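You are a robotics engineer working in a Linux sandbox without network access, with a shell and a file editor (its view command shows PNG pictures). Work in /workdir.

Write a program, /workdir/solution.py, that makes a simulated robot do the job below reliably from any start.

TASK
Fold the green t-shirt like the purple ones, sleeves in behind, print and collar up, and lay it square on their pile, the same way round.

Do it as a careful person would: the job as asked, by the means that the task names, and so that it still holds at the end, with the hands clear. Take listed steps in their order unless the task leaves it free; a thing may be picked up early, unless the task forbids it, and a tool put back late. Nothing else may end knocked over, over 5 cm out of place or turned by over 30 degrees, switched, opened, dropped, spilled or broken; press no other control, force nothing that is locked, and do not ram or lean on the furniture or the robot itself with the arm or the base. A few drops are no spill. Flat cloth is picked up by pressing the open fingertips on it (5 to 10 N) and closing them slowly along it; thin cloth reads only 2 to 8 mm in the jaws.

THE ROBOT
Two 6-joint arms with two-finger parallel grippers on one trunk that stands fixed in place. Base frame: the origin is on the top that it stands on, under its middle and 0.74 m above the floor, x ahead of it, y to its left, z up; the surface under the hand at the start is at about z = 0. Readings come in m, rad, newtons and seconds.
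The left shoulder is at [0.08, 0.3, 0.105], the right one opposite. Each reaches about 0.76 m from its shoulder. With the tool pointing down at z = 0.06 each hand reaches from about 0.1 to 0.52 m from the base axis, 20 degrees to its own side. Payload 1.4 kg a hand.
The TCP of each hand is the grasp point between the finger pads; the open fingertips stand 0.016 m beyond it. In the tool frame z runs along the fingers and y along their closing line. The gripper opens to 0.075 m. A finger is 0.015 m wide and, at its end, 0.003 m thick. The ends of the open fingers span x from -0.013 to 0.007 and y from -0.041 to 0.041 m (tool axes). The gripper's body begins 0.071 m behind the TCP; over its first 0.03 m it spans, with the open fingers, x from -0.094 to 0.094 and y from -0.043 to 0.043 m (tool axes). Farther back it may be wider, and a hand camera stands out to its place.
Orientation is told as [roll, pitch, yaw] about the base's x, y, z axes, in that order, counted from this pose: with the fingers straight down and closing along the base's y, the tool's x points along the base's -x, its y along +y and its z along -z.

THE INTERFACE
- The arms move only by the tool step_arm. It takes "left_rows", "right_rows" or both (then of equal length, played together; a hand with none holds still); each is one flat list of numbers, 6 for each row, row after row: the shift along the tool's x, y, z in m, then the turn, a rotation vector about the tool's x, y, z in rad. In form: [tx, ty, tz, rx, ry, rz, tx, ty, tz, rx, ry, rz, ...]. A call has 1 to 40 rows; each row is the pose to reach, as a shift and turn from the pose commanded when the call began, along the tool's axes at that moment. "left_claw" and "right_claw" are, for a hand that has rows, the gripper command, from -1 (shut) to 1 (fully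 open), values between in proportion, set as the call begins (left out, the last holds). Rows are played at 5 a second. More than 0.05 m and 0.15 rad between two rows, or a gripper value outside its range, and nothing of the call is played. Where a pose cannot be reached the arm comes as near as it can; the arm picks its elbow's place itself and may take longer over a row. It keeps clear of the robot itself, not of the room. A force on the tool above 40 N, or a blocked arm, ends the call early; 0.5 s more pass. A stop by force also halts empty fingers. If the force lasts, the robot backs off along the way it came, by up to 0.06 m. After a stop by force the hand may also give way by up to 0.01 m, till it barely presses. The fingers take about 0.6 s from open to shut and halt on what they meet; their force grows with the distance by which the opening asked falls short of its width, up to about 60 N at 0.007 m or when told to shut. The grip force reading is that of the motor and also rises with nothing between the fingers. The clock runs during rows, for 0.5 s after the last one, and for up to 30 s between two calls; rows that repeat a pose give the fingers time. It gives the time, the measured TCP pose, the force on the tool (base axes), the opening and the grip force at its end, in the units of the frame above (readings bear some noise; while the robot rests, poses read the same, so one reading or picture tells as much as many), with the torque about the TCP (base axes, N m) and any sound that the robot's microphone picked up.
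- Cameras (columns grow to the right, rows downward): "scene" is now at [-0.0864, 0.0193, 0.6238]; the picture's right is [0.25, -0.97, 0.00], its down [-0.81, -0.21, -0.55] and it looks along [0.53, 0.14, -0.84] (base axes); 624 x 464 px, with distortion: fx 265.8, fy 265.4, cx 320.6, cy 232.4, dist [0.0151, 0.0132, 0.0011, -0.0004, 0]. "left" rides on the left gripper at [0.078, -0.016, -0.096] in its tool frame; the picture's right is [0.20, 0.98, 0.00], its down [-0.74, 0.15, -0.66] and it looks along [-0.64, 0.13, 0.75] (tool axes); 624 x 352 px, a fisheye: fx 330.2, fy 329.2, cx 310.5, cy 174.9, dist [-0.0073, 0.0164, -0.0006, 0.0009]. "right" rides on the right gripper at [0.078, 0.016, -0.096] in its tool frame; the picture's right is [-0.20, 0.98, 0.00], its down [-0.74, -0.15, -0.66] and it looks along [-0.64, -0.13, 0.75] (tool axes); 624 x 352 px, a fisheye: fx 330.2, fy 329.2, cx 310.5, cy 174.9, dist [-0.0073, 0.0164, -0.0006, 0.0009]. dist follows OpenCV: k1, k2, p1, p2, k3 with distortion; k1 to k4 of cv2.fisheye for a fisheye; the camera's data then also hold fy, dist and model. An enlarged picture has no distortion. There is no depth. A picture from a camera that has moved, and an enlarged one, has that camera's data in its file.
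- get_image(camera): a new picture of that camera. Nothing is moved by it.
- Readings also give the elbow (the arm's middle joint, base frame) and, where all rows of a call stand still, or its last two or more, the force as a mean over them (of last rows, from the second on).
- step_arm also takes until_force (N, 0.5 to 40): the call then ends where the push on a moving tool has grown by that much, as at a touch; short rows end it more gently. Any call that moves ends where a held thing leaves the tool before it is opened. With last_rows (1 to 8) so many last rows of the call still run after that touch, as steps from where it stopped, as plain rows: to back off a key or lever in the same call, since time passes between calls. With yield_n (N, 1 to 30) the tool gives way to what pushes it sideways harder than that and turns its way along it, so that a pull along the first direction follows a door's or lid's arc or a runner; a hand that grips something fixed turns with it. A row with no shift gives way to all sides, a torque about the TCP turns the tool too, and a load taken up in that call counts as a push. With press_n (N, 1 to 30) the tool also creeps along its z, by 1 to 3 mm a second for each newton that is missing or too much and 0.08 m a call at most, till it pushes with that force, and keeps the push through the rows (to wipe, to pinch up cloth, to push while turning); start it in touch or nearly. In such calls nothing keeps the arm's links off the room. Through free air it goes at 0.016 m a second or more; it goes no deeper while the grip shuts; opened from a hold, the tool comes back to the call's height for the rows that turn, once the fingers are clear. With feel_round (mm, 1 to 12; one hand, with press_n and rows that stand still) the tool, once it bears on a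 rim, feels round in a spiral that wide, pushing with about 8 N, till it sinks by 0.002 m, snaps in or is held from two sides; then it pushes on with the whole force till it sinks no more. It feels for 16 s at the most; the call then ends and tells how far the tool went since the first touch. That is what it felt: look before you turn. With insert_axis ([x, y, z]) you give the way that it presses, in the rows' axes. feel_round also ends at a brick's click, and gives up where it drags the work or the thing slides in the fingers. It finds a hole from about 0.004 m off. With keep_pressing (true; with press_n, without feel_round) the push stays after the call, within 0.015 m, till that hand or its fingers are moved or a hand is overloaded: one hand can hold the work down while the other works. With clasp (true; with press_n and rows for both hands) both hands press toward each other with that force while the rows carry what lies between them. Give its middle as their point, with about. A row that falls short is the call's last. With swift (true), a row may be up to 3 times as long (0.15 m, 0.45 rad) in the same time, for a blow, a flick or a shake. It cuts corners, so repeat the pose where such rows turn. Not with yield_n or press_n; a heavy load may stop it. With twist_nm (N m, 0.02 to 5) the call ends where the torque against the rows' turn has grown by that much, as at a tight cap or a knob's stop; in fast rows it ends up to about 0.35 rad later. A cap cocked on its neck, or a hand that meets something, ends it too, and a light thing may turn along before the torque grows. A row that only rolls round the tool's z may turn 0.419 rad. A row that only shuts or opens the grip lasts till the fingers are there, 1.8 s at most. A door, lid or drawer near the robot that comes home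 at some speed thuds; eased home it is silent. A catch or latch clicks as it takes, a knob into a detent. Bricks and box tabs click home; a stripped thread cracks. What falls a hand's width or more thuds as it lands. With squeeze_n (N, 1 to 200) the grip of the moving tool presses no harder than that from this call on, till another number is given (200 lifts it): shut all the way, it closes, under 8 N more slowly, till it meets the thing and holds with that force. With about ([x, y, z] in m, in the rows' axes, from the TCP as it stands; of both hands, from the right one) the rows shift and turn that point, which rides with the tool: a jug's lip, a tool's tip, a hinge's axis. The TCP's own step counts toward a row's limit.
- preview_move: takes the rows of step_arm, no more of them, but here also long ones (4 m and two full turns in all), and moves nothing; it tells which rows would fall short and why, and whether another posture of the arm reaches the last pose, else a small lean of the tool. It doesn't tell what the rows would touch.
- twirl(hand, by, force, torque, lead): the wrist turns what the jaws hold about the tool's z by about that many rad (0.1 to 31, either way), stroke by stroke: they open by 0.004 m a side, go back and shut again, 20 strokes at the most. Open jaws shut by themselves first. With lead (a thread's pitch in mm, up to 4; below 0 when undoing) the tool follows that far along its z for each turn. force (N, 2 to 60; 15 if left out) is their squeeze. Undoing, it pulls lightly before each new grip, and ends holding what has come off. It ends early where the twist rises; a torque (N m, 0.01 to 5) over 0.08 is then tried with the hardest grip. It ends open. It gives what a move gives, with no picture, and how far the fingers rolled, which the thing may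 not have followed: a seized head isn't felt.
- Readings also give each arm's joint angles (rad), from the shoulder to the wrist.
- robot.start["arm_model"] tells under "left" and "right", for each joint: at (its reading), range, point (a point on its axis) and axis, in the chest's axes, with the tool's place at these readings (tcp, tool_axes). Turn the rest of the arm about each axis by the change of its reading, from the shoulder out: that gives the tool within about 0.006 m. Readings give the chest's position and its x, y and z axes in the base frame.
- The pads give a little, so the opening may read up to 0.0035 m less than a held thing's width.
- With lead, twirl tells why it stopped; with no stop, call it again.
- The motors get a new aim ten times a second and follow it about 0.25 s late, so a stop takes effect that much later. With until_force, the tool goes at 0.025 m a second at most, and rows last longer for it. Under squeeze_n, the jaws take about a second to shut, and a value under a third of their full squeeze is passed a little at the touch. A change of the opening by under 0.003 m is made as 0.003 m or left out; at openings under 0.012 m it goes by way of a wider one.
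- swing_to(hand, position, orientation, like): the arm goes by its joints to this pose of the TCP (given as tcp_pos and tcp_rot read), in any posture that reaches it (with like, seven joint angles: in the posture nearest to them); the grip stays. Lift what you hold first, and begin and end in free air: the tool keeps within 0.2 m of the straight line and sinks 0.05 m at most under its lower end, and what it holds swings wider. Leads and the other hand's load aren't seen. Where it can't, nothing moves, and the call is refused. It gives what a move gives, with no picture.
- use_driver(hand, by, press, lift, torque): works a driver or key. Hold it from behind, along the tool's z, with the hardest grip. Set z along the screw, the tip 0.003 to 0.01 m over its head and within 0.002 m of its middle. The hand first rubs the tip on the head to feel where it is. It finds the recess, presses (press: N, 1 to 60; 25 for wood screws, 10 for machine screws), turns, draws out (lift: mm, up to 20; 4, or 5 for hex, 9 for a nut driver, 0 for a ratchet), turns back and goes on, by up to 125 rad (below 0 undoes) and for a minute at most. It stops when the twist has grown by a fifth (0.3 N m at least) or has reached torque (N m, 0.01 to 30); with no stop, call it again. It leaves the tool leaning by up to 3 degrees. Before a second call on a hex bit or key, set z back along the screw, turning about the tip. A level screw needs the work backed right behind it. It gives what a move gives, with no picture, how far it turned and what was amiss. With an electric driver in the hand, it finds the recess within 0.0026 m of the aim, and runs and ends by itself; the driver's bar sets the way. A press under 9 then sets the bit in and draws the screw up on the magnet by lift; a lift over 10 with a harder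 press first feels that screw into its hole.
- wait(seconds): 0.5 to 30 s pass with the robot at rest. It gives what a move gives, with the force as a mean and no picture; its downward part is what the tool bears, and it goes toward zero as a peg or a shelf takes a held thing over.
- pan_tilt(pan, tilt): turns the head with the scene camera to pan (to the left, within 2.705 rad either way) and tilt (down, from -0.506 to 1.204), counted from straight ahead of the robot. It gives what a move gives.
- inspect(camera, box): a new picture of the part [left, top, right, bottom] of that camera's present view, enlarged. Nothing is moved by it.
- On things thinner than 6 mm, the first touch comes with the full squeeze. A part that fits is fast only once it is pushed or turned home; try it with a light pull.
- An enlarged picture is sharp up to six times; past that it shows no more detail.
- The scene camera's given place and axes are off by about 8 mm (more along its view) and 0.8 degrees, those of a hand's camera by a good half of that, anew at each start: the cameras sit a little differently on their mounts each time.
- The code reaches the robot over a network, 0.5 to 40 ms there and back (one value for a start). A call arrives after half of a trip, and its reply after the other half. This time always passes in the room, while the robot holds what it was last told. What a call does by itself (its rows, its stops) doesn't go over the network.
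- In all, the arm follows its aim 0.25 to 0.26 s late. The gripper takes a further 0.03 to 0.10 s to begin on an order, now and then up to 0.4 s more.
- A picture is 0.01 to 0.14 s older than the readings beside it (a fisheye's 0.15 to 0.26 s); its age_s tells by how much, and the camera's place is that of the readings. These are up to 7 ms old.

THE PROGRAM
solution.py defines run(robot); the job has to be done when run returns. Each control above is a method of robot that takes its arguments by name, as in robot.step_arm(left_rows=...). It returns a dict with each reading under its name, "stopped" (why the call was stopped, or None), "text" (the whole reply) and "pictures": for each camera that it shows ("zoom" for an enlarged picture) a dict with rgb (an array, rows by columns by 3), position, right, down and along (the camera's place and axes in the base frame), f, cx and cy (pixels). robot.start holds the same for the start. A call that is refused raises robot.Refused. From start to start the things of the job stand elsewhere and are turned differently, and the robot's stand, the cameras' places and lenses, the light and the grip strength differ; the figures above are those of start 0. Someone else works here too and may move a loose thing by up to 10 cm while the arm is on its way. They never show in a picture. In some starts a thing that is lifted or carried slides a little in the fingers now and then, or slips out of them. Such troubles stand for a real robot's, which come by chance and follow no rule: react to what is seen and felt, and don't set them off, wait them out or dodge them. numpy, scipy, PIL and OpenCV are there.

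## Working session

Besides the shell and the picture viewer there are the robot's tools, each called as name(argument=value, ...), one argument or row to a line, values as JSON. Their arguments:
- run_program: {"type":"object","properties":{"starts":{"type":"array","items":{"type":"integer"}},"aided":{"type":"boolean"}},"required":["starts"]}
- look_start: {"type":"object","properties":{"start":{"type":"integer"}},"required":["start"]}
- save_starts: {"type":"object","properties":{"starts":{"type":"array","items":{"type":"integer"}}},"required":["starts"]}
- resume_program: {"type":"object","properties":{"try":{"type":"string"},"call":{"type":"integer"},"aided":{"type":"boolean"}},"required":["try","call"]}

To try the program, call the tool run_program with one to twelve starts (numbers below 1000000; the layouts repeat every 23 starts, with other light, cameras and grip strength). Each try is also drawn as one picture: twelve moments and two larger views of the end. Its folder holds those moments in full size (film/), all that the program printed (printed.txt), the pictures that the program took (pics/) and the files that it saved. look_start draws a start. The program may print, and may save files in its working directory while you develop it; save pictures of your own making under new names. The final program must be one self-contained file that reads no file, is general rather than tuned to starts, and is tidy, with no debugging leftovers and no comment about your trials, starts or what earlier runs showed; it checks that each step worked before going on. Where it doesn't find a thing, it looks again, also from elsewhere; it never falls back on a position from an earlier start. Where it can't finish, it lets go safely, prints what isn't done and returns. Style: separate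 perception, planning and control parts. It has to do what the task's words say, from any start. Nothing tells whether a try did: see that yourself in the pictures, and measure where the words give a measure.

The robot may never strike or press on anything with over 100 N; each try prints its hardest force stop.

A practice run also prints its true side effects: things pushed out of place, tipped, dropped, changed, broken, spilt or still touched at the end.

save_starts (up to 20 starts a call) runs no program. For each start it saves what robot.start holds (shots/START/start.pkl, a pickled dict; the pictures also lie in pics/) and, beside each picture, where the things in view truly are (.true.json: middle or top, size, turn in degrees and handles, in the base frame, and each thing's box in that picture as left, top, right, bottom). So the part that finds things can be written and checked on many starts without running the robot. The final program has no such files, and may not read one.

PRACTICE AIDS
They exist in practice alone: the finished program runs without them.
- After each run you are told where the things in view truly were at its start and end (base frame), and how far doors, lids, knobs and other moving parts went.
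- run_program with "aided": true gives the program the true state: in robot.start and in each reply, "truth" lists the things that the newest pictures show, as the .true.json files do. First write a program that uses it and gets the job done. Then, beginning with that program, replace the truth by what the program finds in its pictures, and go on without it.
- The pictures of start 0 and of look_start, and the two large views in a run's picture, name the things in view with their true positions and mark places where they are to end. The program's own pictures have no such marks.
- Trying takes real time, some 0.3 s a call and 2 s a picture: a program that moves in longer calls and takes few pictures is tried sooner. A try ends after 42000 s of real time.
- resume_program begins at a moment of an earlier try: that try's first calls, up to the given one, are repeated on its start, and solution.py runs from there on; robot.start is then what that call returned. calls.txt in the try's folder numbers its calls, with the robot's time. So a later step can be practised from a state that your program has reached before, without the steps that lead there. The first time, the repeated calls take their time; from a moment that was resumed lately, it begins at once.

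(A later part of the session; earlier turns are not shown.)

```bash
cd /workdir/dev; cat dry.py; echo ------; cat fake.py; echo ------; cat coll.py; echo -----; cat tv.py; echo ----; cat sum.sh; echo ----; cat expl.py; echo ---; cat wm.py; cat mm.py; cat sl.py
```

```text
"""offline: the two-hand steps on ideal shapes, with clearances"""
import sys,os,importlib.util,math
os.chdir('/workdir/dev')
import numpy as np, cfit, coll
from fake import Fake
from scipy.spatial.distance import cdist
BAR=np.array([(x,y,z) for x in np.linspace(-.097,.097,13) for y in np.linspace(-.043,.043,5) for z in(-.071,-.088,-.105)])
X=np.load('cfit.npy'); os.chdir('/tmp')
for k in map(int,sys.argv[1:]):
    spec=importlib.util.spec_from_file_location('sol','/workdir/solution.py'); m=importlib.util.module_from_spec(spec); spec.loader.exec_module(m)
    f=Fake(k); g=m.Rig(f); g.V=V=m.variant(k); out={}
    t=[t for t in f.truth if 'green' in t['name']][0]; n=np.array(t['neck']); h=np.array(t['own_corners'])[:2].mean(0); g.F=S=m.Frame(n,math.atan2(*(h-n)[1::-1]))
    t=max([t for t in f.truth if 'purple' in t['name']],key=lambda t:t['centre'][2])
    def box(F,L=.244,W=.215): return m.Box(np.array([F.at(*p)[:2] for p in m.trace(np.array([(1,1),(1,-1),(-1,-1),(-1,1)])*[L/2,W/2])]),F.yaw)
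    g.pile=box(m.Frame(np.array(t['centre']),math.radians(t['yaw']-90)))
    m.picture=lambda *a:None; m.see_hem=lambda g,S:m.Frame(S.at(.484,0),S.yaw)
    play=g.play
    def spy(aims,tag='',**o):
        n=max(map(len,aims.values())); Fr=[]; low=bar=9
        for i in range(n):
            qs=[aims[s][min(i,len(aims[s])-1)] if s in aims else g.arms[s].q for s in m.SIDES]
            Fr.append([coll.frames(f.ch[s],q) for s,q in zip(m.SIDES,qs)])
            a,b=[(lambda p,R:p+BAR@R.T)(*f.ch[s].forward(q)[:2]) for s,q in zip(m.SIDES,qs)]; bar=min(bar,cdist(a,b).min())
            low=min(low,*[m.hand_clear(g,m.to_pose(*g.arms[s].chain.forward(q)[:2],0)) for s,q in zip(m.SIDES,qs)])
        D=cfit.alld(X,np.array(Fr)); v=np.array([D[:,cfit.isarm].min(),D[:,~cfit.isarm].min(),low,bar-0.015])
        if v.min()<0.022: out[tag]=(v*1000).round().astype(int).tolist()
        play(aims,tag,**o)
    g.play=spy
    try:
        m.park(g); m.half_fold(g,S,{s:S.at(.009,sg*.105) for s,sg in m.SIGN.items()},V)
        B=box(m.Frame(S.at(.25,0),S.yaw)); m.see_packet=lambda g,tag,*a:B if tag=='folded' else box(m.Frame(np.array([V["spin_x"],min(0,g.pile.o[1]-.33)]),0)); m.finish(g,V)
    except m.Blocked as e: print(e)
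    L=open('/tmp/log.txt').read().split('\n'); print(k,round(f.t),out,[' '.join(b.split()[1:]) for a,b in zip(L,L[1:]) if a.startswith(('drape t','over t'))],[l.split(']')[1] for l in L if l.startswith('choose')][2:])
------
"""Kinematic stand-in for the robot: checks rows, reach and code paths offline."""
import pickle, json, sys, math, numpy as np, importlib.util, os
sys.path.insert(0,'/workdir/dev')
from kin0 import *
class Fake:
    class Refused(Exception): pass
    def __init__(self,k):
        self.start=pickle.load(open(f'/workdir/shots/{k}/start.pkl','rb'))
        self.truth=json.load(open(f'/workdir/shots/{k}/pics/000_scene.true.json'))['things']; self.start['truth']=self.truth
        self.ch={s:Chain(self.start['arm_model'][s],np.array(self.start['chest position'])) for s in('left','right')}
        for c in self.ch.values(): c.tcp=c.tcp-c.tool@TIP
        self.q={s:c.at.copy() for s,c in self.ch.items()}; self.cmd=dict(self.q); self.t=0; self.gap={'left':.075,'right':.075}
    def reply(self):
        r=dict(stopped=None,text='',clock=self.t,truth=self.truth,pictures=dict(self.start['pictures'],zoom=self.start['pictures']['scene']))
        for s,c in self.ch.items():
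            p,R=c.forward(self.q[s])[:2]
            r[s+'_tcp_pos']=p.round(4).tolist(); r[s+'_tcp_rot']=Rotation.from_matrix(R@DOWN).as_euler('xyz').tolist()
            r[s+'_joint angles']=np.insert(self.q[s],2,0).tolist(); r[s+'_finger_gap']=max(self.gap[s],0.003); r[s+'_ft_force']=[0,0,0]
        return r
    def step_arm(self,**a):
        PL=np.array([0.005, 0.022, 0.016, 0.019, 0.015, 0.012])
        for s,c in self.ch.items():
            if s+'_rows' not in a: continue
            rows=np.array(a[s+'_rows']).reshape(-1,6); n=len(rows); assert n<=40
            if s+'_claw' in a: self.gap[s]=(a[s+'_claw']+1)*0.0375
            p0,R0=c.forward(self.cmd[s])[:2]; pp,RR=p0,R0
            for w in rows:
                p,R=p0+R0@w[:3],R0@rot(w[3:])
                k=3 if a.get('swift') else 1
                assert np.linalg.norm(p-pp)<=0.05*k and np.linalg.norm(rotvec(R.T@RR))<=0.15*k,'step'
                pp,RR=p,R
                self.cmd[s],e=c.solve(p,R,self.cmd[s],margin=0.0)
                if e>0.002: print('short',s,p.round(3),round(e,3))
                q=np.clip(self.q[s],self.cmd[s]-PL,self.cmd[s]+PL)
                pq,Rq=c.forward(q)[:2]
                if (pq+0.016*Rq[:,2])[2]>-0.012: self.q[s]=q
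        self.t+=n*0.2+0.5
        return self.reply()
    def pan_tilt(self,**a): return self.reply()
    get_image=inspect=wait=pan_tilt
    def preview_move(self,**a): return dict(text='every row is in reach')
if __name__=='__main__':
    os.chdir('/tmp')
    for k in map(int,sys.argv[1:]):
        spec=importlib.util.spec_from_file_location('sol','/workdir/solution.py'); m=importlib.util.module_from_spec(spec); spec.loader.exec_module(m)
        f=Fake(k); m.run(f); print(k,'sim time',f.t)
------
import numpy as np, pickle, re
from kin0 import *
def frames(c, q):
    p, R, a, o = c.forward(q)
    def fr(org, x, y):
        x = x - y * (x @ y); x = x / np.linalg.norm(x); return np.c_[x, y, np.cross(x, y), org]
    z = np.array([0, 0, 1.0])
    return np.array([fr(np.r_[o[0][:2], 0], np.cross(a[1], z), a[1]), fr(o[1], o[2] - o[1], a[1]), fr(o[2], o[3] - o[2], a[2]), fr(o[3], a[4], a[3]), fr(o[5], a[4], np.cross(a[5], a[4])), np.c_[R, p]])
def segdist(p0, p1, q0, q1):
    d1, d2, r = p1 - p0, q1 - q0, p0 - q0
    dot = lambda a, b: (a * b).sum(-1)
    a, e, f, c, b = dot(d1, d1) + 1e-9, dot(d2, d2) + 1e-9, dot(d2, r), dot(d1, r), dot(d1, d2)
    s = np.clip((b * f - c * e) / (a * e - b * b + 1e-12), 0, 1)
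    t = np.clip((b * s + f) / e, 0, 1); s = np.clip((b * t - c) / a, 0, 1)
    return np.linalg.norm(r + d1 * s[..., None] - d2 * t[..., None], axis=-1)
def world(Fr, link, caps, mirror):
    c = caps[:, :6].reshape(-1, 2, 3) * [1, mirror, 1]
    T = Fr[:, link]
    return np.einsum('nkij,kej->nkei', T[..., :3], c) + T[:, :, None, :, 3]
-----
"""top views: tv.py cols z x0,x1,y0,y1 scale run/starts:tag,tag (last picture with that LOOK tag; tag#n for the nth)"""
import sys,glob,os
from per0 import *
cols=int(sys.argv[1]); z=float(sys.argv[2]); x0,x1,y0,y1=map(float,sys.argv[3].split(',')); res=0.001/float(sys.argv[4]); ims=[]
for a in sys.argv[5:]:
    run,_,sel=a.partition(':'); r,_,sts=run.partition('/')
    ds=sorted(glob.glob('/workdir/runs/%s_*'%r),key=lambda d:(len(d),d))
    if sts: ds=[x for s in sts.split(',') for x in ds if x.split('start')[-1]==s]
    for d in ds:
        fs=sorted(glob.glob(d+'/pics/*zoom.png')); tags=[l[5:].split(' own')[0].strip() for l in open(d+'/log.txt') if l.startswith('LOOK')]
        for x in sel.split(','):
            x,_,n=x.partition('#'); m=[f for f,t in zip(fs,tags) if t==x]
            try: f=m[int(n or -1)]
            except IndexError: continue
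            im=top(load(f),z,x1,x0,y1,y0,res)[...,::-1].copy()
            im=np.clip(im+1.0*(im.astype(float)-cv2.GaussianBlur(im,(0,0),5)),0,255).astype(np.uint8)
            for gx in np.arange(-1,1,0.1):
                for gy in np.arange(-1,1,0.1): cv2.circle(im,(int((y1-gy)/res),int((x1-gx)/res)),1,(255,255,255),-1)
            t=d.split('start')[-1]+' '+x
            cv2.putText(im,t,(4,14),0,0.45,(0,0,0),3); cv2.putText(im,t,(4,14),0,0.45,(0,255,255),1); ims.append(im)
while len(ims)%cols: ims.append(np.zeros_like(ims[0]))
cv2.imwrite('/workdir/pics/m.png',np.vstack([np.hstack(ims[i:i+cols]) for i in range(0,len(ims),cols)]))
----
# sum.sh run pattern [width]
cd /workdir/runs; for d in $(ls -d $1_start* | sort -V); do echo "#${d#*start}"; grep -h "$2" $d/log.txt | sed 's/  */ /g; s/\.\([] ]\)/\1/g; s/\[ /[/g; s/ \]/]/g; s/PINCH //; s/PACKET //' | cut -c1-${3:-140}; done
----
import sys,os,importlib.util,math
os.chdir('/workdir/dev')
import numpy as np, cfit, coll
from fake import Fake
from scipy.spatial.distance import cdist
BAR=np.array([(x,y,z) for x in np.linspace(-.097,.097,13) for y in np.linspace(-.043,.043,5) for z in(-.071,-.088,-.105)])
X=np.load('cfit.npy'); os.chdir('/tmp')
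spec=importlib.util.spec_from_file_location('sol','/workdir/solution.py'); m=importlib.util.module_from_spec(spec); spec.loader.exec_module(m)
def setup(k):
    f=Fake(k); g=m.Rig(f); t=max([t for t in f.truth if 'purple' in t['name']],key=lambda t:t['centre'][2]); g.pile=m.Frame(np.array(t['centre']),math.radians(t['yaw']-90)); return f,g
def ev(f,g,poses):
    r=[g.arms[s].chain.nearest(poses[s]) for s in m.SIDES]; qs=[x[0] for x in r]
    D=cfit.alld(X,np.array([[coll.frames(f.ch[s],q) for s,q in zip(m.SIDES,qs)]]))
    a,b=[(lambda p,R:p+BAR@R.T)(*f.ch[s].forward(q)[:2]) for s,q in zip(m.SIDES,qs)]
    low=min(m.hand_clear(g,m.to_pose(*g.arms[s].chain.forward(q)[:2],0)) for s,q in zip(m.SIDES,qs))
    return '%d,%d/%d %d %d %d'%(np.degrees(r[0][2]),np.degrees(r[1][2]),*(np.array([D[:,cfit.isarm].min(),D[:,~cfit.isarm].min(),low,cdist(a,b).min()-0.015])*1000))
if __name__=='__main__':
  S={k:setup(k) for k in (7,4,11,18,15,12)}
  for pitch in (0.3,0.6,0.9):
    for splay in (0.1,0.35):
      for tw in (45,60,75):
        print(pitch,splay,tw,*['%-20s'%ev(f,g,{'left':m.pitched(g.pile,'left',g.pile.at(-.067,.078,.064),pitch,splay,math.radians(tw)),'right':m.pitched(g.pile,'right',g.pile.at(-.067,-.078,.064),.8,.85)}) for f,g in S.values()])
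---
"""wrist montage: wm.py cols run/starts:idx"""
import sys,glob,os
from per0 import *
cols=int(sys.argv[1]); ims=[]
for a in sys.argv[2:]:
    run,_,sel=a.partition(':'); r,_,sts=run.partition('/')
    for st in sts.split(','):
        fs=[f for f in sorted(glob.glob('/workdir/runs/%s_start%s/pics/*.png'%(r,st))) if f.endswith(('left.png','right.png')) and not os.path.basename(f).startswith('000')]
        for x in sel.split(','):
            if int(x)>=len(fs): continue
            f=fs[int(x)]; im=cv2.imread(f)[60:352,130:500].copy()
            t=st+' '+os.path.basename(f)[:5]; cv2.putText(im,t,(4,16),0,0.55,(0,0,0),3); cv2.putText(im,t,(4,16),0,0.55,(0,255,255),1); ims.append(im)
while len(ims)%cols: ims.append(np.zeros_like(ims[0]))
cv2.imwrite('/workdir/pics/m.png',np.vstack([np.hstack(ims[i:i+cols]) for i in range(0,len(ims),cols)]))
"""montage: mm.py cols width run:idx,idx ... (idx into the sorted zoom pictures; a:b ranges)"""
import sys,glob,cv2,numpy as np,os
cols,w=int(sys.argv[1]),int(sys.argv[2]); ims=[]
for a in sys.argv[3:]:
    run,_,sel=a.partition(':'); r,_,st=run.partition('/')
    d=glob.glob('/workdir/runs/%s_*%s'%(r,st) if st else '/workdir/runs/%s_*'%r)
    d=[x for x in d if not st or x.endswith('start'+st)][0]
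    fs=[f for f in sorted(glob.glob(d+'/pics/*.png')) if not os.path.basename(f).startswith('000') and 'scene' not in f]
    if sel:
        o=[]
        for x in sel.split(','):
            if '..' in x:
                i,j=x.split('..'); o+=fs[int(i) if i else None:int(j) if j else None]
            else: o.append(fs[int(x)])
        fs=o
    for f in fs:
        im=cv2.imread(f); im=cv2.resize(im,None,fx=w/im.shape[1],fy=w/im.shape[1],interpolation=cv2.INTER_AREA)
        cv2.putText(im,st+' '+os.path.basename(f)[:3],(4,16),0,0.55,(0,0,0),3); cv2.putText(im,st+' '+os.path.basename(f)[:3],(4,16),0,0.55,(0,255,255),1); ims.append(im[:int(w*0.8),:w])
h=max(i.shape[0] for i in ims)
ims=[np.pad(i,((0,h-i.shape[0]),(0,w-i.shape[1]),(0,0))) for i in ims]
while len(ims)%cols: ims.append(np.zeros((h,w,3),np.uint8))
cv2.imwrite('/workdir/pics/m.png',np.vstack([np.hstack(ims[i:i+cols]) for i in range(0,len(ims),cols)]))
import sys,re,glob,numpy as np
run=sys.argv[1]; tags=sys.argv[2].split(','); idx=[int(c) for c in (sys.argv[3] if len(sys.argv)>3 else '23')]
for d in sorted(glob.glob('/workdir/runs/%s_*'%run),key=lambda d:(len(d),d)):
    L={l[5:].split(' own')[0]:l for l in open(d+'/log.txt') if l.startswith('LOOK')}; out=[]
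    for t in tags:
        if t not in L: continue
        m=re.search(r'own (\[.*\]\]) neck (\[.*?\])',L[t])
        if not m: continue
        o=np.array(eval(m[1]))-np.array(eval(m[2]))*1000
        out.append(t+' '+' '.join('(%d %d %d)'%tuple(o[i]) for i in idx))
    print(d.split('start')[-1],*out,sep=' | ')
```

```bash
cd /workdir; ls runs | tail -15; cut -c1-200 runs/021_start1/log.txt | grep -v "err " | head -120
```

```text
020_start11
020_start2
020_start3
020_start5
020_start6
020_start9
021_start0
021_start1
021_start11
021_start13
021_start16
021_start2
021_start3
021_start5
021_start6
park t=2.0  | l [0.2956 0.4991 0.1548] F [-0.2, 0.8, -3.8] gap 0.0750 | r [ 0.3269 -0.3785  0.1213] F [7.2, -0.3, 4.1] gap 0.0750
LOOK start own [[588, 212, 2], [591, -153, 3], [205, -248, 3], [201, 301, 3]] neck [0.106, 0.025, 0.002] top 0.007 open 1.0 centre [0.33, 0.027, 0.002]
LOOK start own [[588, 212, 2], [591, -153, 3], [205, -248, 3], [201, 301, 3]] neck [0.106, 0.025, 0.002] top 0.007 open 1.0 centre [0.33, 0.027, 0.002]
PILE [0.401 0.401 0.   ] yaw 6.1 size 0.234 0.208 [([0.408, 0.405, 0.031], 9.0), ([0.403, 0.398, 0.01], 6.0)]
1 {'D': 0.026, 'more': 0.0, 'arch': 1.0, 'slant': 0.0, 'hD': 0.03, 'hu': 0.02, 'over': 0.018, 'high': 0.005, 'hsweep': 0.03, 'wrist': 'transfer half', 'aend': 35, 'bite': (0.025, 0.028), 'agap': 0.046
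LOOK sleeve right own [[588, 212, 2], [591, -153, 3], [205, -248, 3], [201, 301, 3]] neck [0.106, 0.025, 0.002] top 0.007 open 1.0 centre [0.33, 0.027, 0.002]
choose right [ 0.218 -0.248  0.   ] yaw 1 d 0.00 tilt -0.08
sleeve above t=5.5  | r [ 0.2121 -0.2508  0.0495] F [0.9, -0.9, 3.6] gap 0.0350
sleeve corr t=6.7  | r [ 0.2153 -0.2494  0.0222] F [0.7, -1.9, 4.0] gap 0.0350
sleeve down t=8.0  | r [ 0.2136 -0.2496  0.0018] F [0.5, -0.8, 5.7] gap 0.0350
sleeve push t=9.1  | r [ 0.2137 -0.2504  0.0012] F [-1.7, -3.0, 13.1] gap 0.0350
tip right off [-3. 17.  0.] e [ 1. 20.]
sleeve again t=9.8  | r [ 0.2173 -0.2499  0.0171] F [-2.1, 2.2, -4.2] gap 0.0350
choose right [ 0.215 -0.231  0.   ] yaw 1 d 0.00 tilt -0.08
sleeve corr t=10.8  | r [ 0.215  -0.2337  0.0184] F [-6.0, -2.9, -2.5] gap 0.0350
sleeve down t=12.1  | r [ 0.2125 -0.2326  0.0023] F [-0.4, -2.5, 6.2] gap 0.0349
sleeve push t=13.2  | r [ 0.2132 -0.234   0.0012] F [0.2, -2.1, 11.6] gap 0.0349
tip right off [-4. 18.  0.] e [1. 4.]
sleeve shut t=14.6  | r [ 0.2106 -0.2235  0.0015] F [-0.8, -3.1, 15.4] gap 0.0027
PINCH sleeve right gap 0.0027 moved 11 miss [-1. -4.  1.]
sleeve t=19.3  | r [0.2079 0.0609 0.0134] F [2.6, -0.1, 5.5] gap 0.0027
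 open t=20.6  | r [0.207  0.0698 0.0143] F [-3.5, -11.1, -1.3] gap 0.0259
 up t=22.3  | r [0.2102 0.1    0.0995] F [-3.7, -11.9, -5.5] gap 0.0259
park t=25.2  | r [ 0.326  -0.3818  0.113 ] F [-6.9, 2.5, -3.7] gap 0.0259
LOOK sleeve left own [[585, 209, 2], [549, -149, 4], [214, 80, 16], [198, 294, 2]] neck [0.107, 0.018, 0.002] top 0.027 open 0.83 centre [0.328, 0.052, 0.004]
choose left [0.2   0.297 0.   ] yaw 23 d 0.39 tilt -0.16
sleeve above t=28.2  | l [0.1917 0.2962 0.0469] F [-0.2, 2.1, 2.2] gap 0.0350
sleeve corr t=29.2  | l [0.195  0.2964 0.022 ] F [-0.1, 2.6, 3.8] gap 0.0350
sleeve down t=30.5  | l [0.1946 0.2963 0.0025] F [3.0, 1.6, 7.6] gap 0.0350
sleeve push t=31.6  | l [0.1944 0.2976 0.0019] F [0.4, 0.0, 13.5] gap 0.0349
tip left off [  1. -16.   0.] e [  7. -16.]
sleeve again t=32.4  | l [0.1977 0.2975 0.0192] F [-0.5, -2.1, -3.9] gap 0.0350
choose left [0.203 0.282 0.   ] yaw 15 d 0.26 tilt -0.24
sleeve corr t=33.7  | l [0.2015 0.2828 0.0193] F [-7.2, -0.8, -2.1] gap 0.0350
sleeve down t=35.0  | l [0.1995 0.2825 0.0033] F [-1.2, 0.7, 7.9] gap 0.0350
sleeve push t=36.1  | l [0.1999 0.2839 0.0025] F [-1.8, -0.4, 13.7] gap 0.0349
tip left off [  2. -15.   0.] e [ 4. -0.]
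sleeve shut t=37.5  | l [0.1999 0.2747 0.0029] F [0.5, 4.9, 15.5] gap 0.0020
PINCH sleeve left gap 0.0020 moved 9 miss [-4.  0.  2.]
sleeve t=42.3  | l [ 0.2026 -0.0091  0.0175] F [0.1, 0.1, 4.9] gap 0.0020
 open t=43.5  | l [ 0.2012 -0.0172  0.0153] F [-3.0, 8.1, -1.6] gap 0.0260
 up t=45.2  | l [ 0.2034 -0.0439  0.0923] F [1.1, 1.2, -3.7] gap 0.0260
park t=48.4  | l [0.2985 0.4972 0.1538] F [-5.6, -5.0, -4.8] gap 0.0260
LOOK pile own [[538, 201, 4], [545, -141, 4], [216, 82, 16], [207, -27, 16]] neck [0.104, 0.031, 0.002] top 0.031 open 0.6 centre [0.324, 0.031, 0.007]
PILE [0.399 0.409 0.   ] yaw 6.2 size 0.234 0.208 [([0.408, 0.405, 0.031], 9.0), ([0.403, 0.398, 0.01], 6.0)]
LOOK hem right own [[538, 201, 4], [545, -141, 4], [216, 82, 16], [207, -27, 16]] neck [0.104, 0.031, 0.002] top 0.031 open 0.6 centre [0.324, 0.031, 0.007]
STRIP [(97, -98), (100, -99), (100, -101), (103, -103), (106, -107), (107, -121), (144, -154), (144, -138)] -0.4
hem tip [ 0.437 -0.164]
choose right [ 0.535 -0.117  0.   ] yaw 0 d 0.00 tilt 0.24
hem above t=51.1  | r [ 0.5287 -0.1138  0.045 ] F [2.6, 1.4, 4.2] gap 0.0357
hem corr t=52.1  | r [ 0.5286 -0.1174  0.012 ] F [17.2, 6.6, 1.8] gap 0.0357
hem down t=53.2  | r [ 0.5308 -0.1167  0.0071] F [14.0, 5.9, 5.2] gap 0.0357
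hem push t=54.5  | r [ 0.5282 -0.116   0.0042] F [-13.6, -5.4, 6.0] gap 0.0359
tip right off [-1.  5.  0.] e [5. 4.]
hem again t=55.5  | r [ 0.5284 -0.1149  0.0174] F [-2.9, -1.5, -4.4] gap 0.0357
hem corr t=56.2  | r [ 0.5399 -0.1104  0.0322] F [-14.6, -6.3, -3.5] gap 0.0357
hem down t=58.0  | r [ 0.5332 -0.1124  0.0073] F [14.9, 4.5, 6.8] gap 0.0357
hem push t=59.3  | r [ 0.5319 -0.1134  0.0044] F [2.5, 0.1, 8.7] gap 0.0357
tip right off [-1.  9.  0.] e [1. 5.]
hem shut t=60.7  | r [ 0.5297 -0.1037  0.0041] F [-13.4, -6.9, 7.1] gap 0.0035
PINCH hem right gap 0.0035 moved 10 miss [-1. -5.  4.]
hem t=64.0  | r [ 0.5663 -0.0083  0.0201] F [-6.9, -5.3, 0.8] gap 0.0035
 open t=65.2  | r [0.5634 0.0043 0.0214] F [2.6, 1.4, 1.0] gap 0.0265
 up t=67.2  | r [0.5562 0.0282 0.0833] F [3.8, 1.1, -2.5] gap 0.0265
park t=70.1  | r [ 0.3337 -0.3846  0.1182] F [7.8, -2.1, 2.7] gap 0.0265
LOOK hem left own [[533, 214, 3], [566, -1, 24], [221, 79, 15], [216, -30, 16]] neck [0.11, 0.025, 0.002] top 0.031 open 0.56 centre [0.332, 0.037, 0.006]
STRIP [(98, -99), (100, -100), (101, -101), (103, -102), (105, -100), (108, -99), (150, -94), (148, -85)] 1.8
hem tip [0.432 0.166]
choose left [0.527 0.199 0.   ] yaw 2 d 0.00 tilt 0.24
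hem above t=72.9  | l [0.5185 0.1956 0.0555] F [4.3, -1.9, 4.0] gap 0.0360
hem corr t=74.1  | l [0.5235 0.1988 0.0246] F [-3.3, 0.2, 3.1] gap 0.0360
hem down t=75.6  | l [0.5253 0.1982 0.0023] F [-1.2, -0.4, 4.7] gap 0.0360
hem push t=76.8  | l [0.5246 0.1981 0.0011] F [-1.6, -0.8, 9.2] gap 0.0359
tip left off [-1. -6.  0.] e [ 2. -5.]
hem shut t=78.2  | l [0.5231 0.19   0.0012] F [-10.7, 4.6, 8.4] gap 0.0019
PINCH hem left gap 0.0019 moved 8 miss [-2.  5.  1.]
hem t=81.3  | l [0.5663 0.0909 0.0113] F [-11.0, 6.0, -0.3] gap 0.0019
 open t=82.5  | l [0.5653 0.0767 0.0157] F [-13.5, 7.7, -2.2] gap 0.0259
 up t=84.2  | l [0.5627 0.0485 0.0803] F [1.8, -1.3, -3.7] gap 0.0259
park t=87.4  | l [0.3005 0.5011 0.1556] F [-5.5, -5.5, -7.1] gap 0.0259
EYE [-0.0037, 0.00534, 0.00526, -0.00416, -7e-05, 0.00152]
LOOK strip own [[581, 82, 16], [569, -9, 23], [222, 81, 14], [221, -28, 16]] neck [0.111, 0.025, 0.002] top 0.027 open 0.54 centre [0.335, 0.034, 0.006]
STRIP [(97, -97), (100, -100), (100, -101), (102, -101), (103, -102), (104, -101), (105, -100), (103, -93)] 2.0
shoulders [array([0.004, 0.097]), array([ 0.005, -0.097])]
half via t=92.2  | l [0.2703 0.168  0.101 ] F [6.0, -0.3, 3.0] gap 0.0259 | r [ 0.2818 -0.0987  0.0978] F [0.9, -1.0, 4.8] gap 0.0265
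choose left [0.121 0.115 0.   ] yaw -142 d 0.00 tilt 0.56
choose right [ 0.129 -0.06   0.   ] yaw 148 d 0.00 tilt 0.56
half above t=94.4  | l [0.1149 0.1207 0.0502] F [0.9, 0.9, 2.8] gap 0.0459 | r [ 0.1269 -0.0657  0.0482] F [-0.3, 0.9, 3.4] gap 0.0465
half corr t=95.3  | l [0.1165 0.1189 0.0234] F [-0.9, -0.7, 3.5] gap 0.0459 | r [ 0.1268 -0.0655  0.0233] F [0.3, 0.6, 4.4] gap 0.0465
half down t=96.8  | l [0.1178 0.1137 0.0068] F [0.5, 0.8, 14.2] gap 0.0458 | r [ 0.127  -0.0589  0.0123] F [0.4, -2.6, 17.0] gap 0.0463
half push t=98.0  | l [0.1168 0.1159 0.0047] F [-2.2, 4.1, 11.5] gap 0.0456 | r [ 0.1262 -0.0605  0.0121] F [-0.8, -3.5, 11.2] gap 0.0464
half shut t=99.3  | l [0.1259 0.1003 0.0068] F [-0.1, 6.7, 15.0] gap 0.0027 | r [ 0.1338 -0.0469  0.0132] F [-2.1, -7.6, 11.7] gap 0.0030
PINCH half left gap 0.0027 moved 18 miss [-4.  1.  5.] right gap 0.0030 moved 16 miss [-3. -0. 12.]
span 0.074 u 0.021 v -0.001
raise t=103.2  | l [0.3557 0.1146 0.0786] F [-9.1, 1.7, -2.6] gap 0.0024 | r [ 0.3612 -0.0372  0.0793] F [-11.2, -5.3, -4.4] gap 0.0029
LOOK raised own [[579, 82, 16], [566, -13, 23], [315, 86, 23], [338, 7, 5]] neck [0.36, 0.035, 0.057] top 0.094 open 0.38 centre [0.374, 0.037, 0.018]
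hem ends [0.381 0.447 0.478 0.479 0.48  0.479 0.483 0.484 0.463]
lay t=105.8  | l [0.544 0.122 0.021] F [9.9, -1.9, 0.8] gap 0.0025 | r [ 0.5527 -0.0279  0.0221] F [14.7, 6.7, 2.7] gap 0.0029
LOOK laid own [[579, 82, 16], [563, -15, 12], [484, 93, 18], [459, 25, 9]] neck [0.56, 0.049, 0.012] top 0.037 open 0.28 centre [0.463, 0.041, 0.012]
 open t=107.1  | l [0.5484 0.1314 0.022 ] F [-14.2, 3.0, -2.5] gap 0.0265 | r [ 0.5601 -0.0358  0.0252] F [-17.5, -7.2, -3.5] gap 0.0259
 up t=108.8  | l [0.5655 0.1505 0.1076] F [-16.6, 2.8, -5.7] gap 0.0265 | r [ 0.5775 -0.057   0.1041] F [-3.1, -0.9, -4.7] gap 0.0259
park t=111.8  | l [0.2988 0.5031 0.1619] F [4.5, 4.2, 0.8] gap 0.0265 | r [ 0.3314 -0.3772  0.1233] F [6.9, -0.5, 3.1] gap 0.0259
LOOK folded own [[580, 82, 15], [564, -13, 14], [484, 93, 18], [459, 25, 8]] neck [0.565, 0.053, 0.008] top 0.037 open 0.28 centre [0.464, 0.041, 0.012]
PACKET folded [0.467 0.045 0.   ] yaw 4.8 size 0.225 0.206 beyond 0.008 -0.010
spin above t=115.9  | l [0.5172 0.1238 0.0422] F [4.9, -2.2, 2.3] gap 0.0205 | r [ 0.3991 -0.0351  0.0441] F [1.6, 0.0, 4.0] gap 0.0199
spin corr t=117.4  | l [0.5221 0.1228 0.0309] F [-2.9, -0.9, 2.3] gap 0.0205 | r [ 0.4016 -0.0329  0.0305] F [1.3, -0.1, 3.5] gap 0.0199
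spin down t=120.2  | l [0.53   0.1208 0.0092] F [5.3, -0.3, 9.4] gap 0.0204 | r [ 0.4021 -0.0341  0.0117] F [7.2, 3.1, 12.9] gap 0.0198
spin t=124.6  | l [0.2578 0.0608 0.0095] F [6.5, -2.8, 3.9] gap 0.0205 | r [ 0.4044 -0.0663  0.0125] F [-13.9, -8.9, -0.8] gap 0.0199
spin up t=125.7  | l [0.2612 0.0576 0.0783] F [1.8, 1.6, -4.1] gap 0.0205 | r [ 0.4061 -0.0666  0.0741] F [8.0, 4.8, 0.6] gap 0.0199
spin above t=129.3  | l [0.3936 0.0763 0.0459] F [0.8, -0.7, 2.5] gap 0.0205 | r [ 0.2561 -0.0741  0.0425] F [1.2, -1.1, 3.2] gap 0.0199
spin corr t=130.2  | l [0.3948 0.0755 0.028 ] F [0.6, -1.2, 3.3] gap 0.0205 | r [ 0.2592 -0.0741  0.0265] F [-0.3, 0.8, 3.5] gap 0.0199
spin down t=132.7  | l [0.3958 0.0761 0.0086] F [1.5, -1.5, 10.1] gap 0.0197 | r [ 0.2582 -0.0737  0.0118] F [-1.6, -0.5, 14.8] gap 0.0200
spin t=136.7  | l [0.2612 0.0652 0.0094] F [7.0, -2.5, 3.5] gap 0.0197 | r [ 0.398  -0.0682  0.0127] F [-13.8, -8.7, -0.6] gap 0.0198
spin up t=138.0  | l [0.2636 0.0646 0.0807] F [-0.1, 0.2, -4.4] gap 0.0197 | r [ 0.3975 -0.0697  0.074 ] F [7.3, 3.4, 0.4] gap 0.0199
park t=140.7  | l [0.3011 0.5019 0.1558] F [-6.1, -4.8, -6.7] gap 0.0197 | r [ 0.3257 -0.3787  0.1204] F [7.6, -1.2, 4.8] gap 0.0199
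LOOK turned own [[207, -26, 11], [237, 67, 13], [306, -47, 18], [339, 20, 7]] neck [0.222, -0.001, 0.009] top 0.034 open 0.28 centre [0.334, 0.002, 0.011]
PACKET turned [0.323 0.006 0.   ] yaw -2.0 size 0.240 0.204 beyond 0.007 -0.008
length left 0.236
length right 0.243
grips [array([-0.072,  0.079]), array([-0.076, -0.076])]
```

```bash
cd /workdir/dev; python3 tv.py 5 0.05 0.25,0.65,0.14,0.56 0.76 021:placed; cut -c1-220 ../runs/021_start1/log.txt | grep -v "err " | tail -28; ls ../runs/021_start1 ../runs/021_start1/film; cat ../runs/021_start1/printed.txt
```

```text
LOOK turned own [[207, -26, 11], [237, 67, 13], [306, -47, 18], [339, 20, 7]] neck [0.222, -0.001, 0.009] top 0.034 open 0.28 centre [0.334, 0.002, 0.011]
PACKET turned [0.323 0.006 0.   ] yaw -2.0 size 0.240 0.204 beyond 0.007 -0.008
length left 0.236
length right 0.243
grips [array([-0.072,  0.079]), array([-0.076, -0.076])]
transfer above t=145.4  | l [0.2217 0.0942 0.0482] F [-0.1, 0.6, 4.2] gap 0.0537 | r [ 0.2118 -0.0744  0.0457] F [1.4, -0.4, 3.7] gap 0.0529
transfer corr t=146.3  | l [0.2258 0.0919 0.0262] F [-1.5, -0.4, 3.3] gap 0.0537 | r [ 0.2151 -0.0695  0.0249] F [1.0, -0.3, 4.5] gap 0.0529
transfer down t=147.8  | l [0.2261 0.0901 0.0055] F [0.4, 0.0, 13.7] gap 0.0537 | r [ 0.2164 -0.0688  0.0133] F [-3.4, -4.8, 23.4] gap 0.0530
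transfer push t=149.1  | l [0.2259 0.0917 0.0049] F [-1.6, 0.8, 11.1] gap 0.0535 | r [ 0.2147 -0.0699  0.0118] F [-1.3, -5.2, 15.0] gap 0.0527
transfer shut t=150.5  | l [0.253  0.092  0.0057] F [-6.4, 1.5, 13.7] gap 0.0033 | r [ 0.2431 -0.0692  0.012 ] F [-8.5, -1.6, 14.2] gap 0.0048
PINCH transfer left gap 0.0033 moved 27 miss [-2.  3.  5.] right gap 0.0048 moved 28 miss [-4. -3. 12.]
span 0.081 h 0.195 v 0.003
lift t=151.8  | l [0.2631 0.0897 0.0597] F [-2.0, -1.9, -4.9] gap 0.0032 | r [ 0.2582 -0.0687  0.0596] F [-0.8, 1.7, -5.9] gap 0.0046
LOOK lifted own [[242, -32, 73], [266, 54, 56], [306, -49, 17], [339, 18, 6]] neck [0.238, -0.002, 0.054] top 0.084 open 0.25 centre [0.338, 0.0, 0.019]
lift t=154.4  | l [0.419  0.0879 0.2709] F [-7.8, 3.5, -8.7] gap 0.0032 | r [ 0.4096 -0.078   0.2681] F [-7.2, -2.2, -8.5] gap 0.0046
LOOK hang own [[382, -35, 276], [417, 49, 268], [445, -50, 186], [416, 7, 150]] neck [0.386, -0.006, 0.261] top 0.291 open 0.11 centre [0.435, -0.003, 0.171]
SHORT 0.024
over t=159.2  | l [0.496  0.5041 0.2447] F [-6.5, -4.9, -5.0] gap 0.0032 | r [0.4907 0.3336 0.2445] F [-5.0, -7.2, -1.8] gap 0.0045
touch t=160.3  | l [0.5066 0.5061 0.1957] F [-0.4, 1.2, 4.4] gap 0.0032 | r [0.5044 0.3376 0.1899] F [-2.0, -2.8, 1.8] gap 0.0045
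LOOK over own [[469, 372, 166], [509, 475, 199], [525, 409, 77], [501, 418, 67]] neck [0.482, 0.417, 0.186] top 0.217 open 0.11 centre [0.524, 0.421, 0.101]
drape t=163.3  | l [0.3212 0.4831 0.0636] F [2.0, -0.6, 4.6] gap 0.0032 | r [0.3446 0.3251 0.068 ] F [3.5, 5.0, 3.4] gap 0.0044
LOOK draped own [[317, 353, 51], [332, 455, 68], [455, 411, 63], [468, 419, 46]] neck [0.322, 0.395, 0.059] top 0.084 open 0.27 centre [0.436, 0.417, 0.055]
open t=164.6  | l [0.3157 0.4824 0.066 ] F [2.3, 2.9, -2.3] gap 0.0242 | r [0.3459 0.3259 0.0731] F [-2.2, -4.9, -2.9] gap 0.0243
away t=166.7  | l [0.2842 0.4819 0.1452] F [0.2, -0.9, -5.5] gap 0.0242 | r [0.3113 0.3052 0.1372] F [-4.0, -11.2, -4.2] gap 0.0244
park2 t=171.7  | r [ 0.3285 -0.3803  0.116 ] F [-8.1, 2.3, -5.6] gap 0.0244 | l [0.218  0.5801 0.1772] F [-5.0, -7.0, -6.8] gap 0.0242
LOOK placed own [[313, 353, 48], [320, 455, 60], [454, 409, 63], [466, 417, 46]] neck [0.319, 0.394, 0.058] top 0.084 open 0.28 centre [0.434, 0.416, 0.054]
PACKET placed [0.424 0.421 0.   ] yaw 9.2 size 0.227 0.222 beyond 0.009 -0.017
RESULT [0.026 0.009] 3.0
../runs/021_start1:
calls.txt
film
film.png
log.txt
pics
printed.txt
solution.py

../runs/021_start1/film:
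00_0s.png
01_9s.png
02_26s.png
03_38s.png
04_55s.png
05_67s.png
06_84s.png
07_98s.png
08_116s.png
09_133s.png
10_159s.png
11_172s.png
```

View /workdir/pics/m.png

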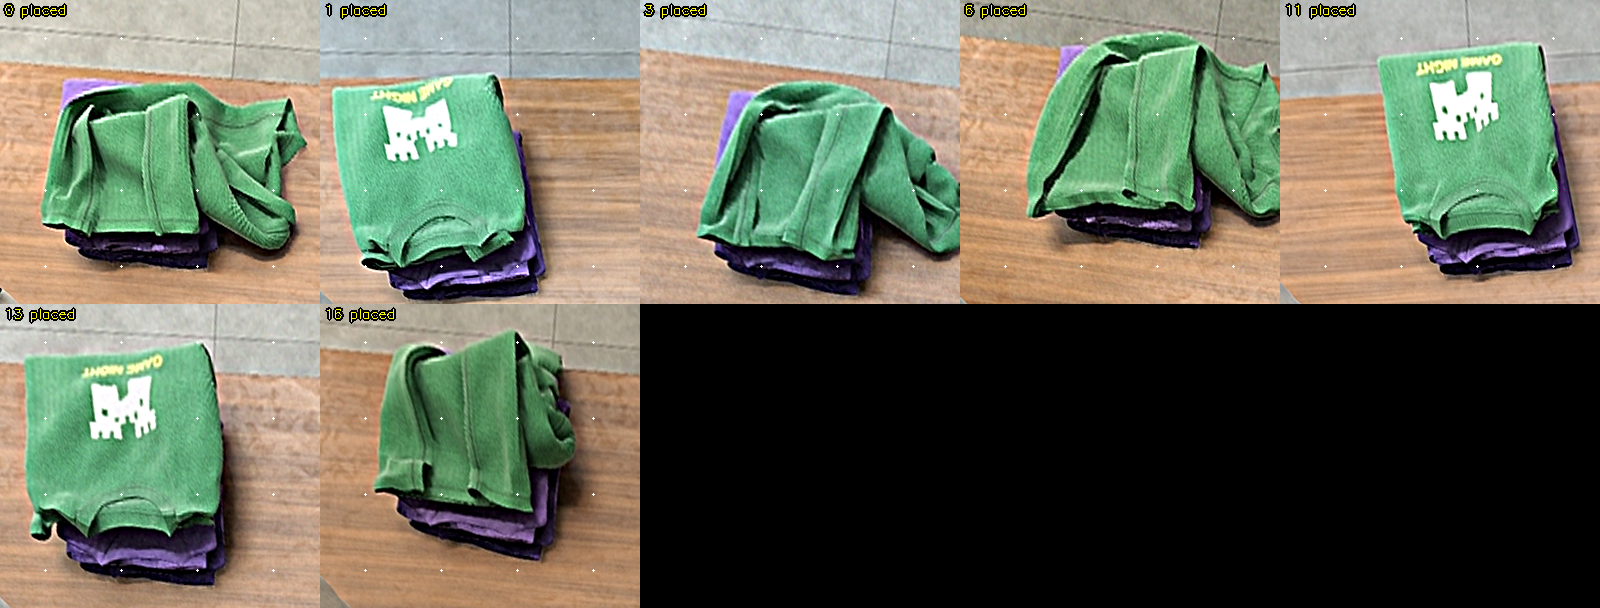

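```bash
cd /workdir/dev; python3 wm.py 4 021/1,3,6:-6,-5,-4,-3; grep -n "class SceneCamera" -A14 per.py; cat x2.py | head -40
```

```text
148:class SceneCamera:
149-    """The head camera, with the error of its mount worked out from the shirt's shape and from what the hands touch."""
150-    AREA = ((-0.05, 0.7), (-0.45, 0.62))
151-    SPREAD = np.array([0.008, 0.008, 0.012, 0.012, 0.012, 0.012])
152-
153-    def __init__(self, robot):
154-        self.robot = robot
155-        robot.pan_tilt(pan=0.1, tilt=1.0)
156-        self.view = robot.get_image(camera="scene")["pictures"]["scene"]
157-        self.centre = np.asarray(self.view["position"], float)
158-        self.error = np.zeros(6)
159-        self.touched = []
160-
161-    def picture(self, area=((0.0, 0.66), (-0.36, 0.56))):
162-        px = project(self.view, np.array([[x, y, 0] for x in area[0] for y in area[1]]))
import os,glob,re,json
from per0 import load
os.chdir('/tmp'); exec(open('/workdir/dev/src/1_geometry.py').read()+open('/workdir/dev/src/2_perception.py').read())
for d in sorted(glob.glob('/workdir/runs/02[01]_*')):
    fs=sorted(glob.glob(d+'/pics/*zoom.png')); L=[l for l in open(d+'/log.txt') if l.startswith('LOOK')]; out=[]
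    for f,l in zip(fs,L):
        t=l.split()[1]
        if t not in('folded','turned','placed','pile'): continue
        e=HeadCamera.__new__(HeadCamera); e.area=np.array([(0,.72),(-.3,.65)]); e.picture=lambda:load(f)
        try: B=e.box(*{'placed':('green',.046,.058),'pile':('purple',.013,.035)}.get(t,('green',.004,.016)))
        except Trouble as x: out.append(t+' none'); continue
        n=B.local(eval(re.search(r'neck (\[.*?\])',l)[1]))
        out.append('%s y%d %s logo %s'%(t[:2],math.degrees(B.yaw),mm(B.size),mm(B.logo))+(' n-l %s'%mm(n-B.logo) if t!='pile' else ''))
    if len(out)>1: print(d[-11:].replace('start',''),*out,sep='|')
```

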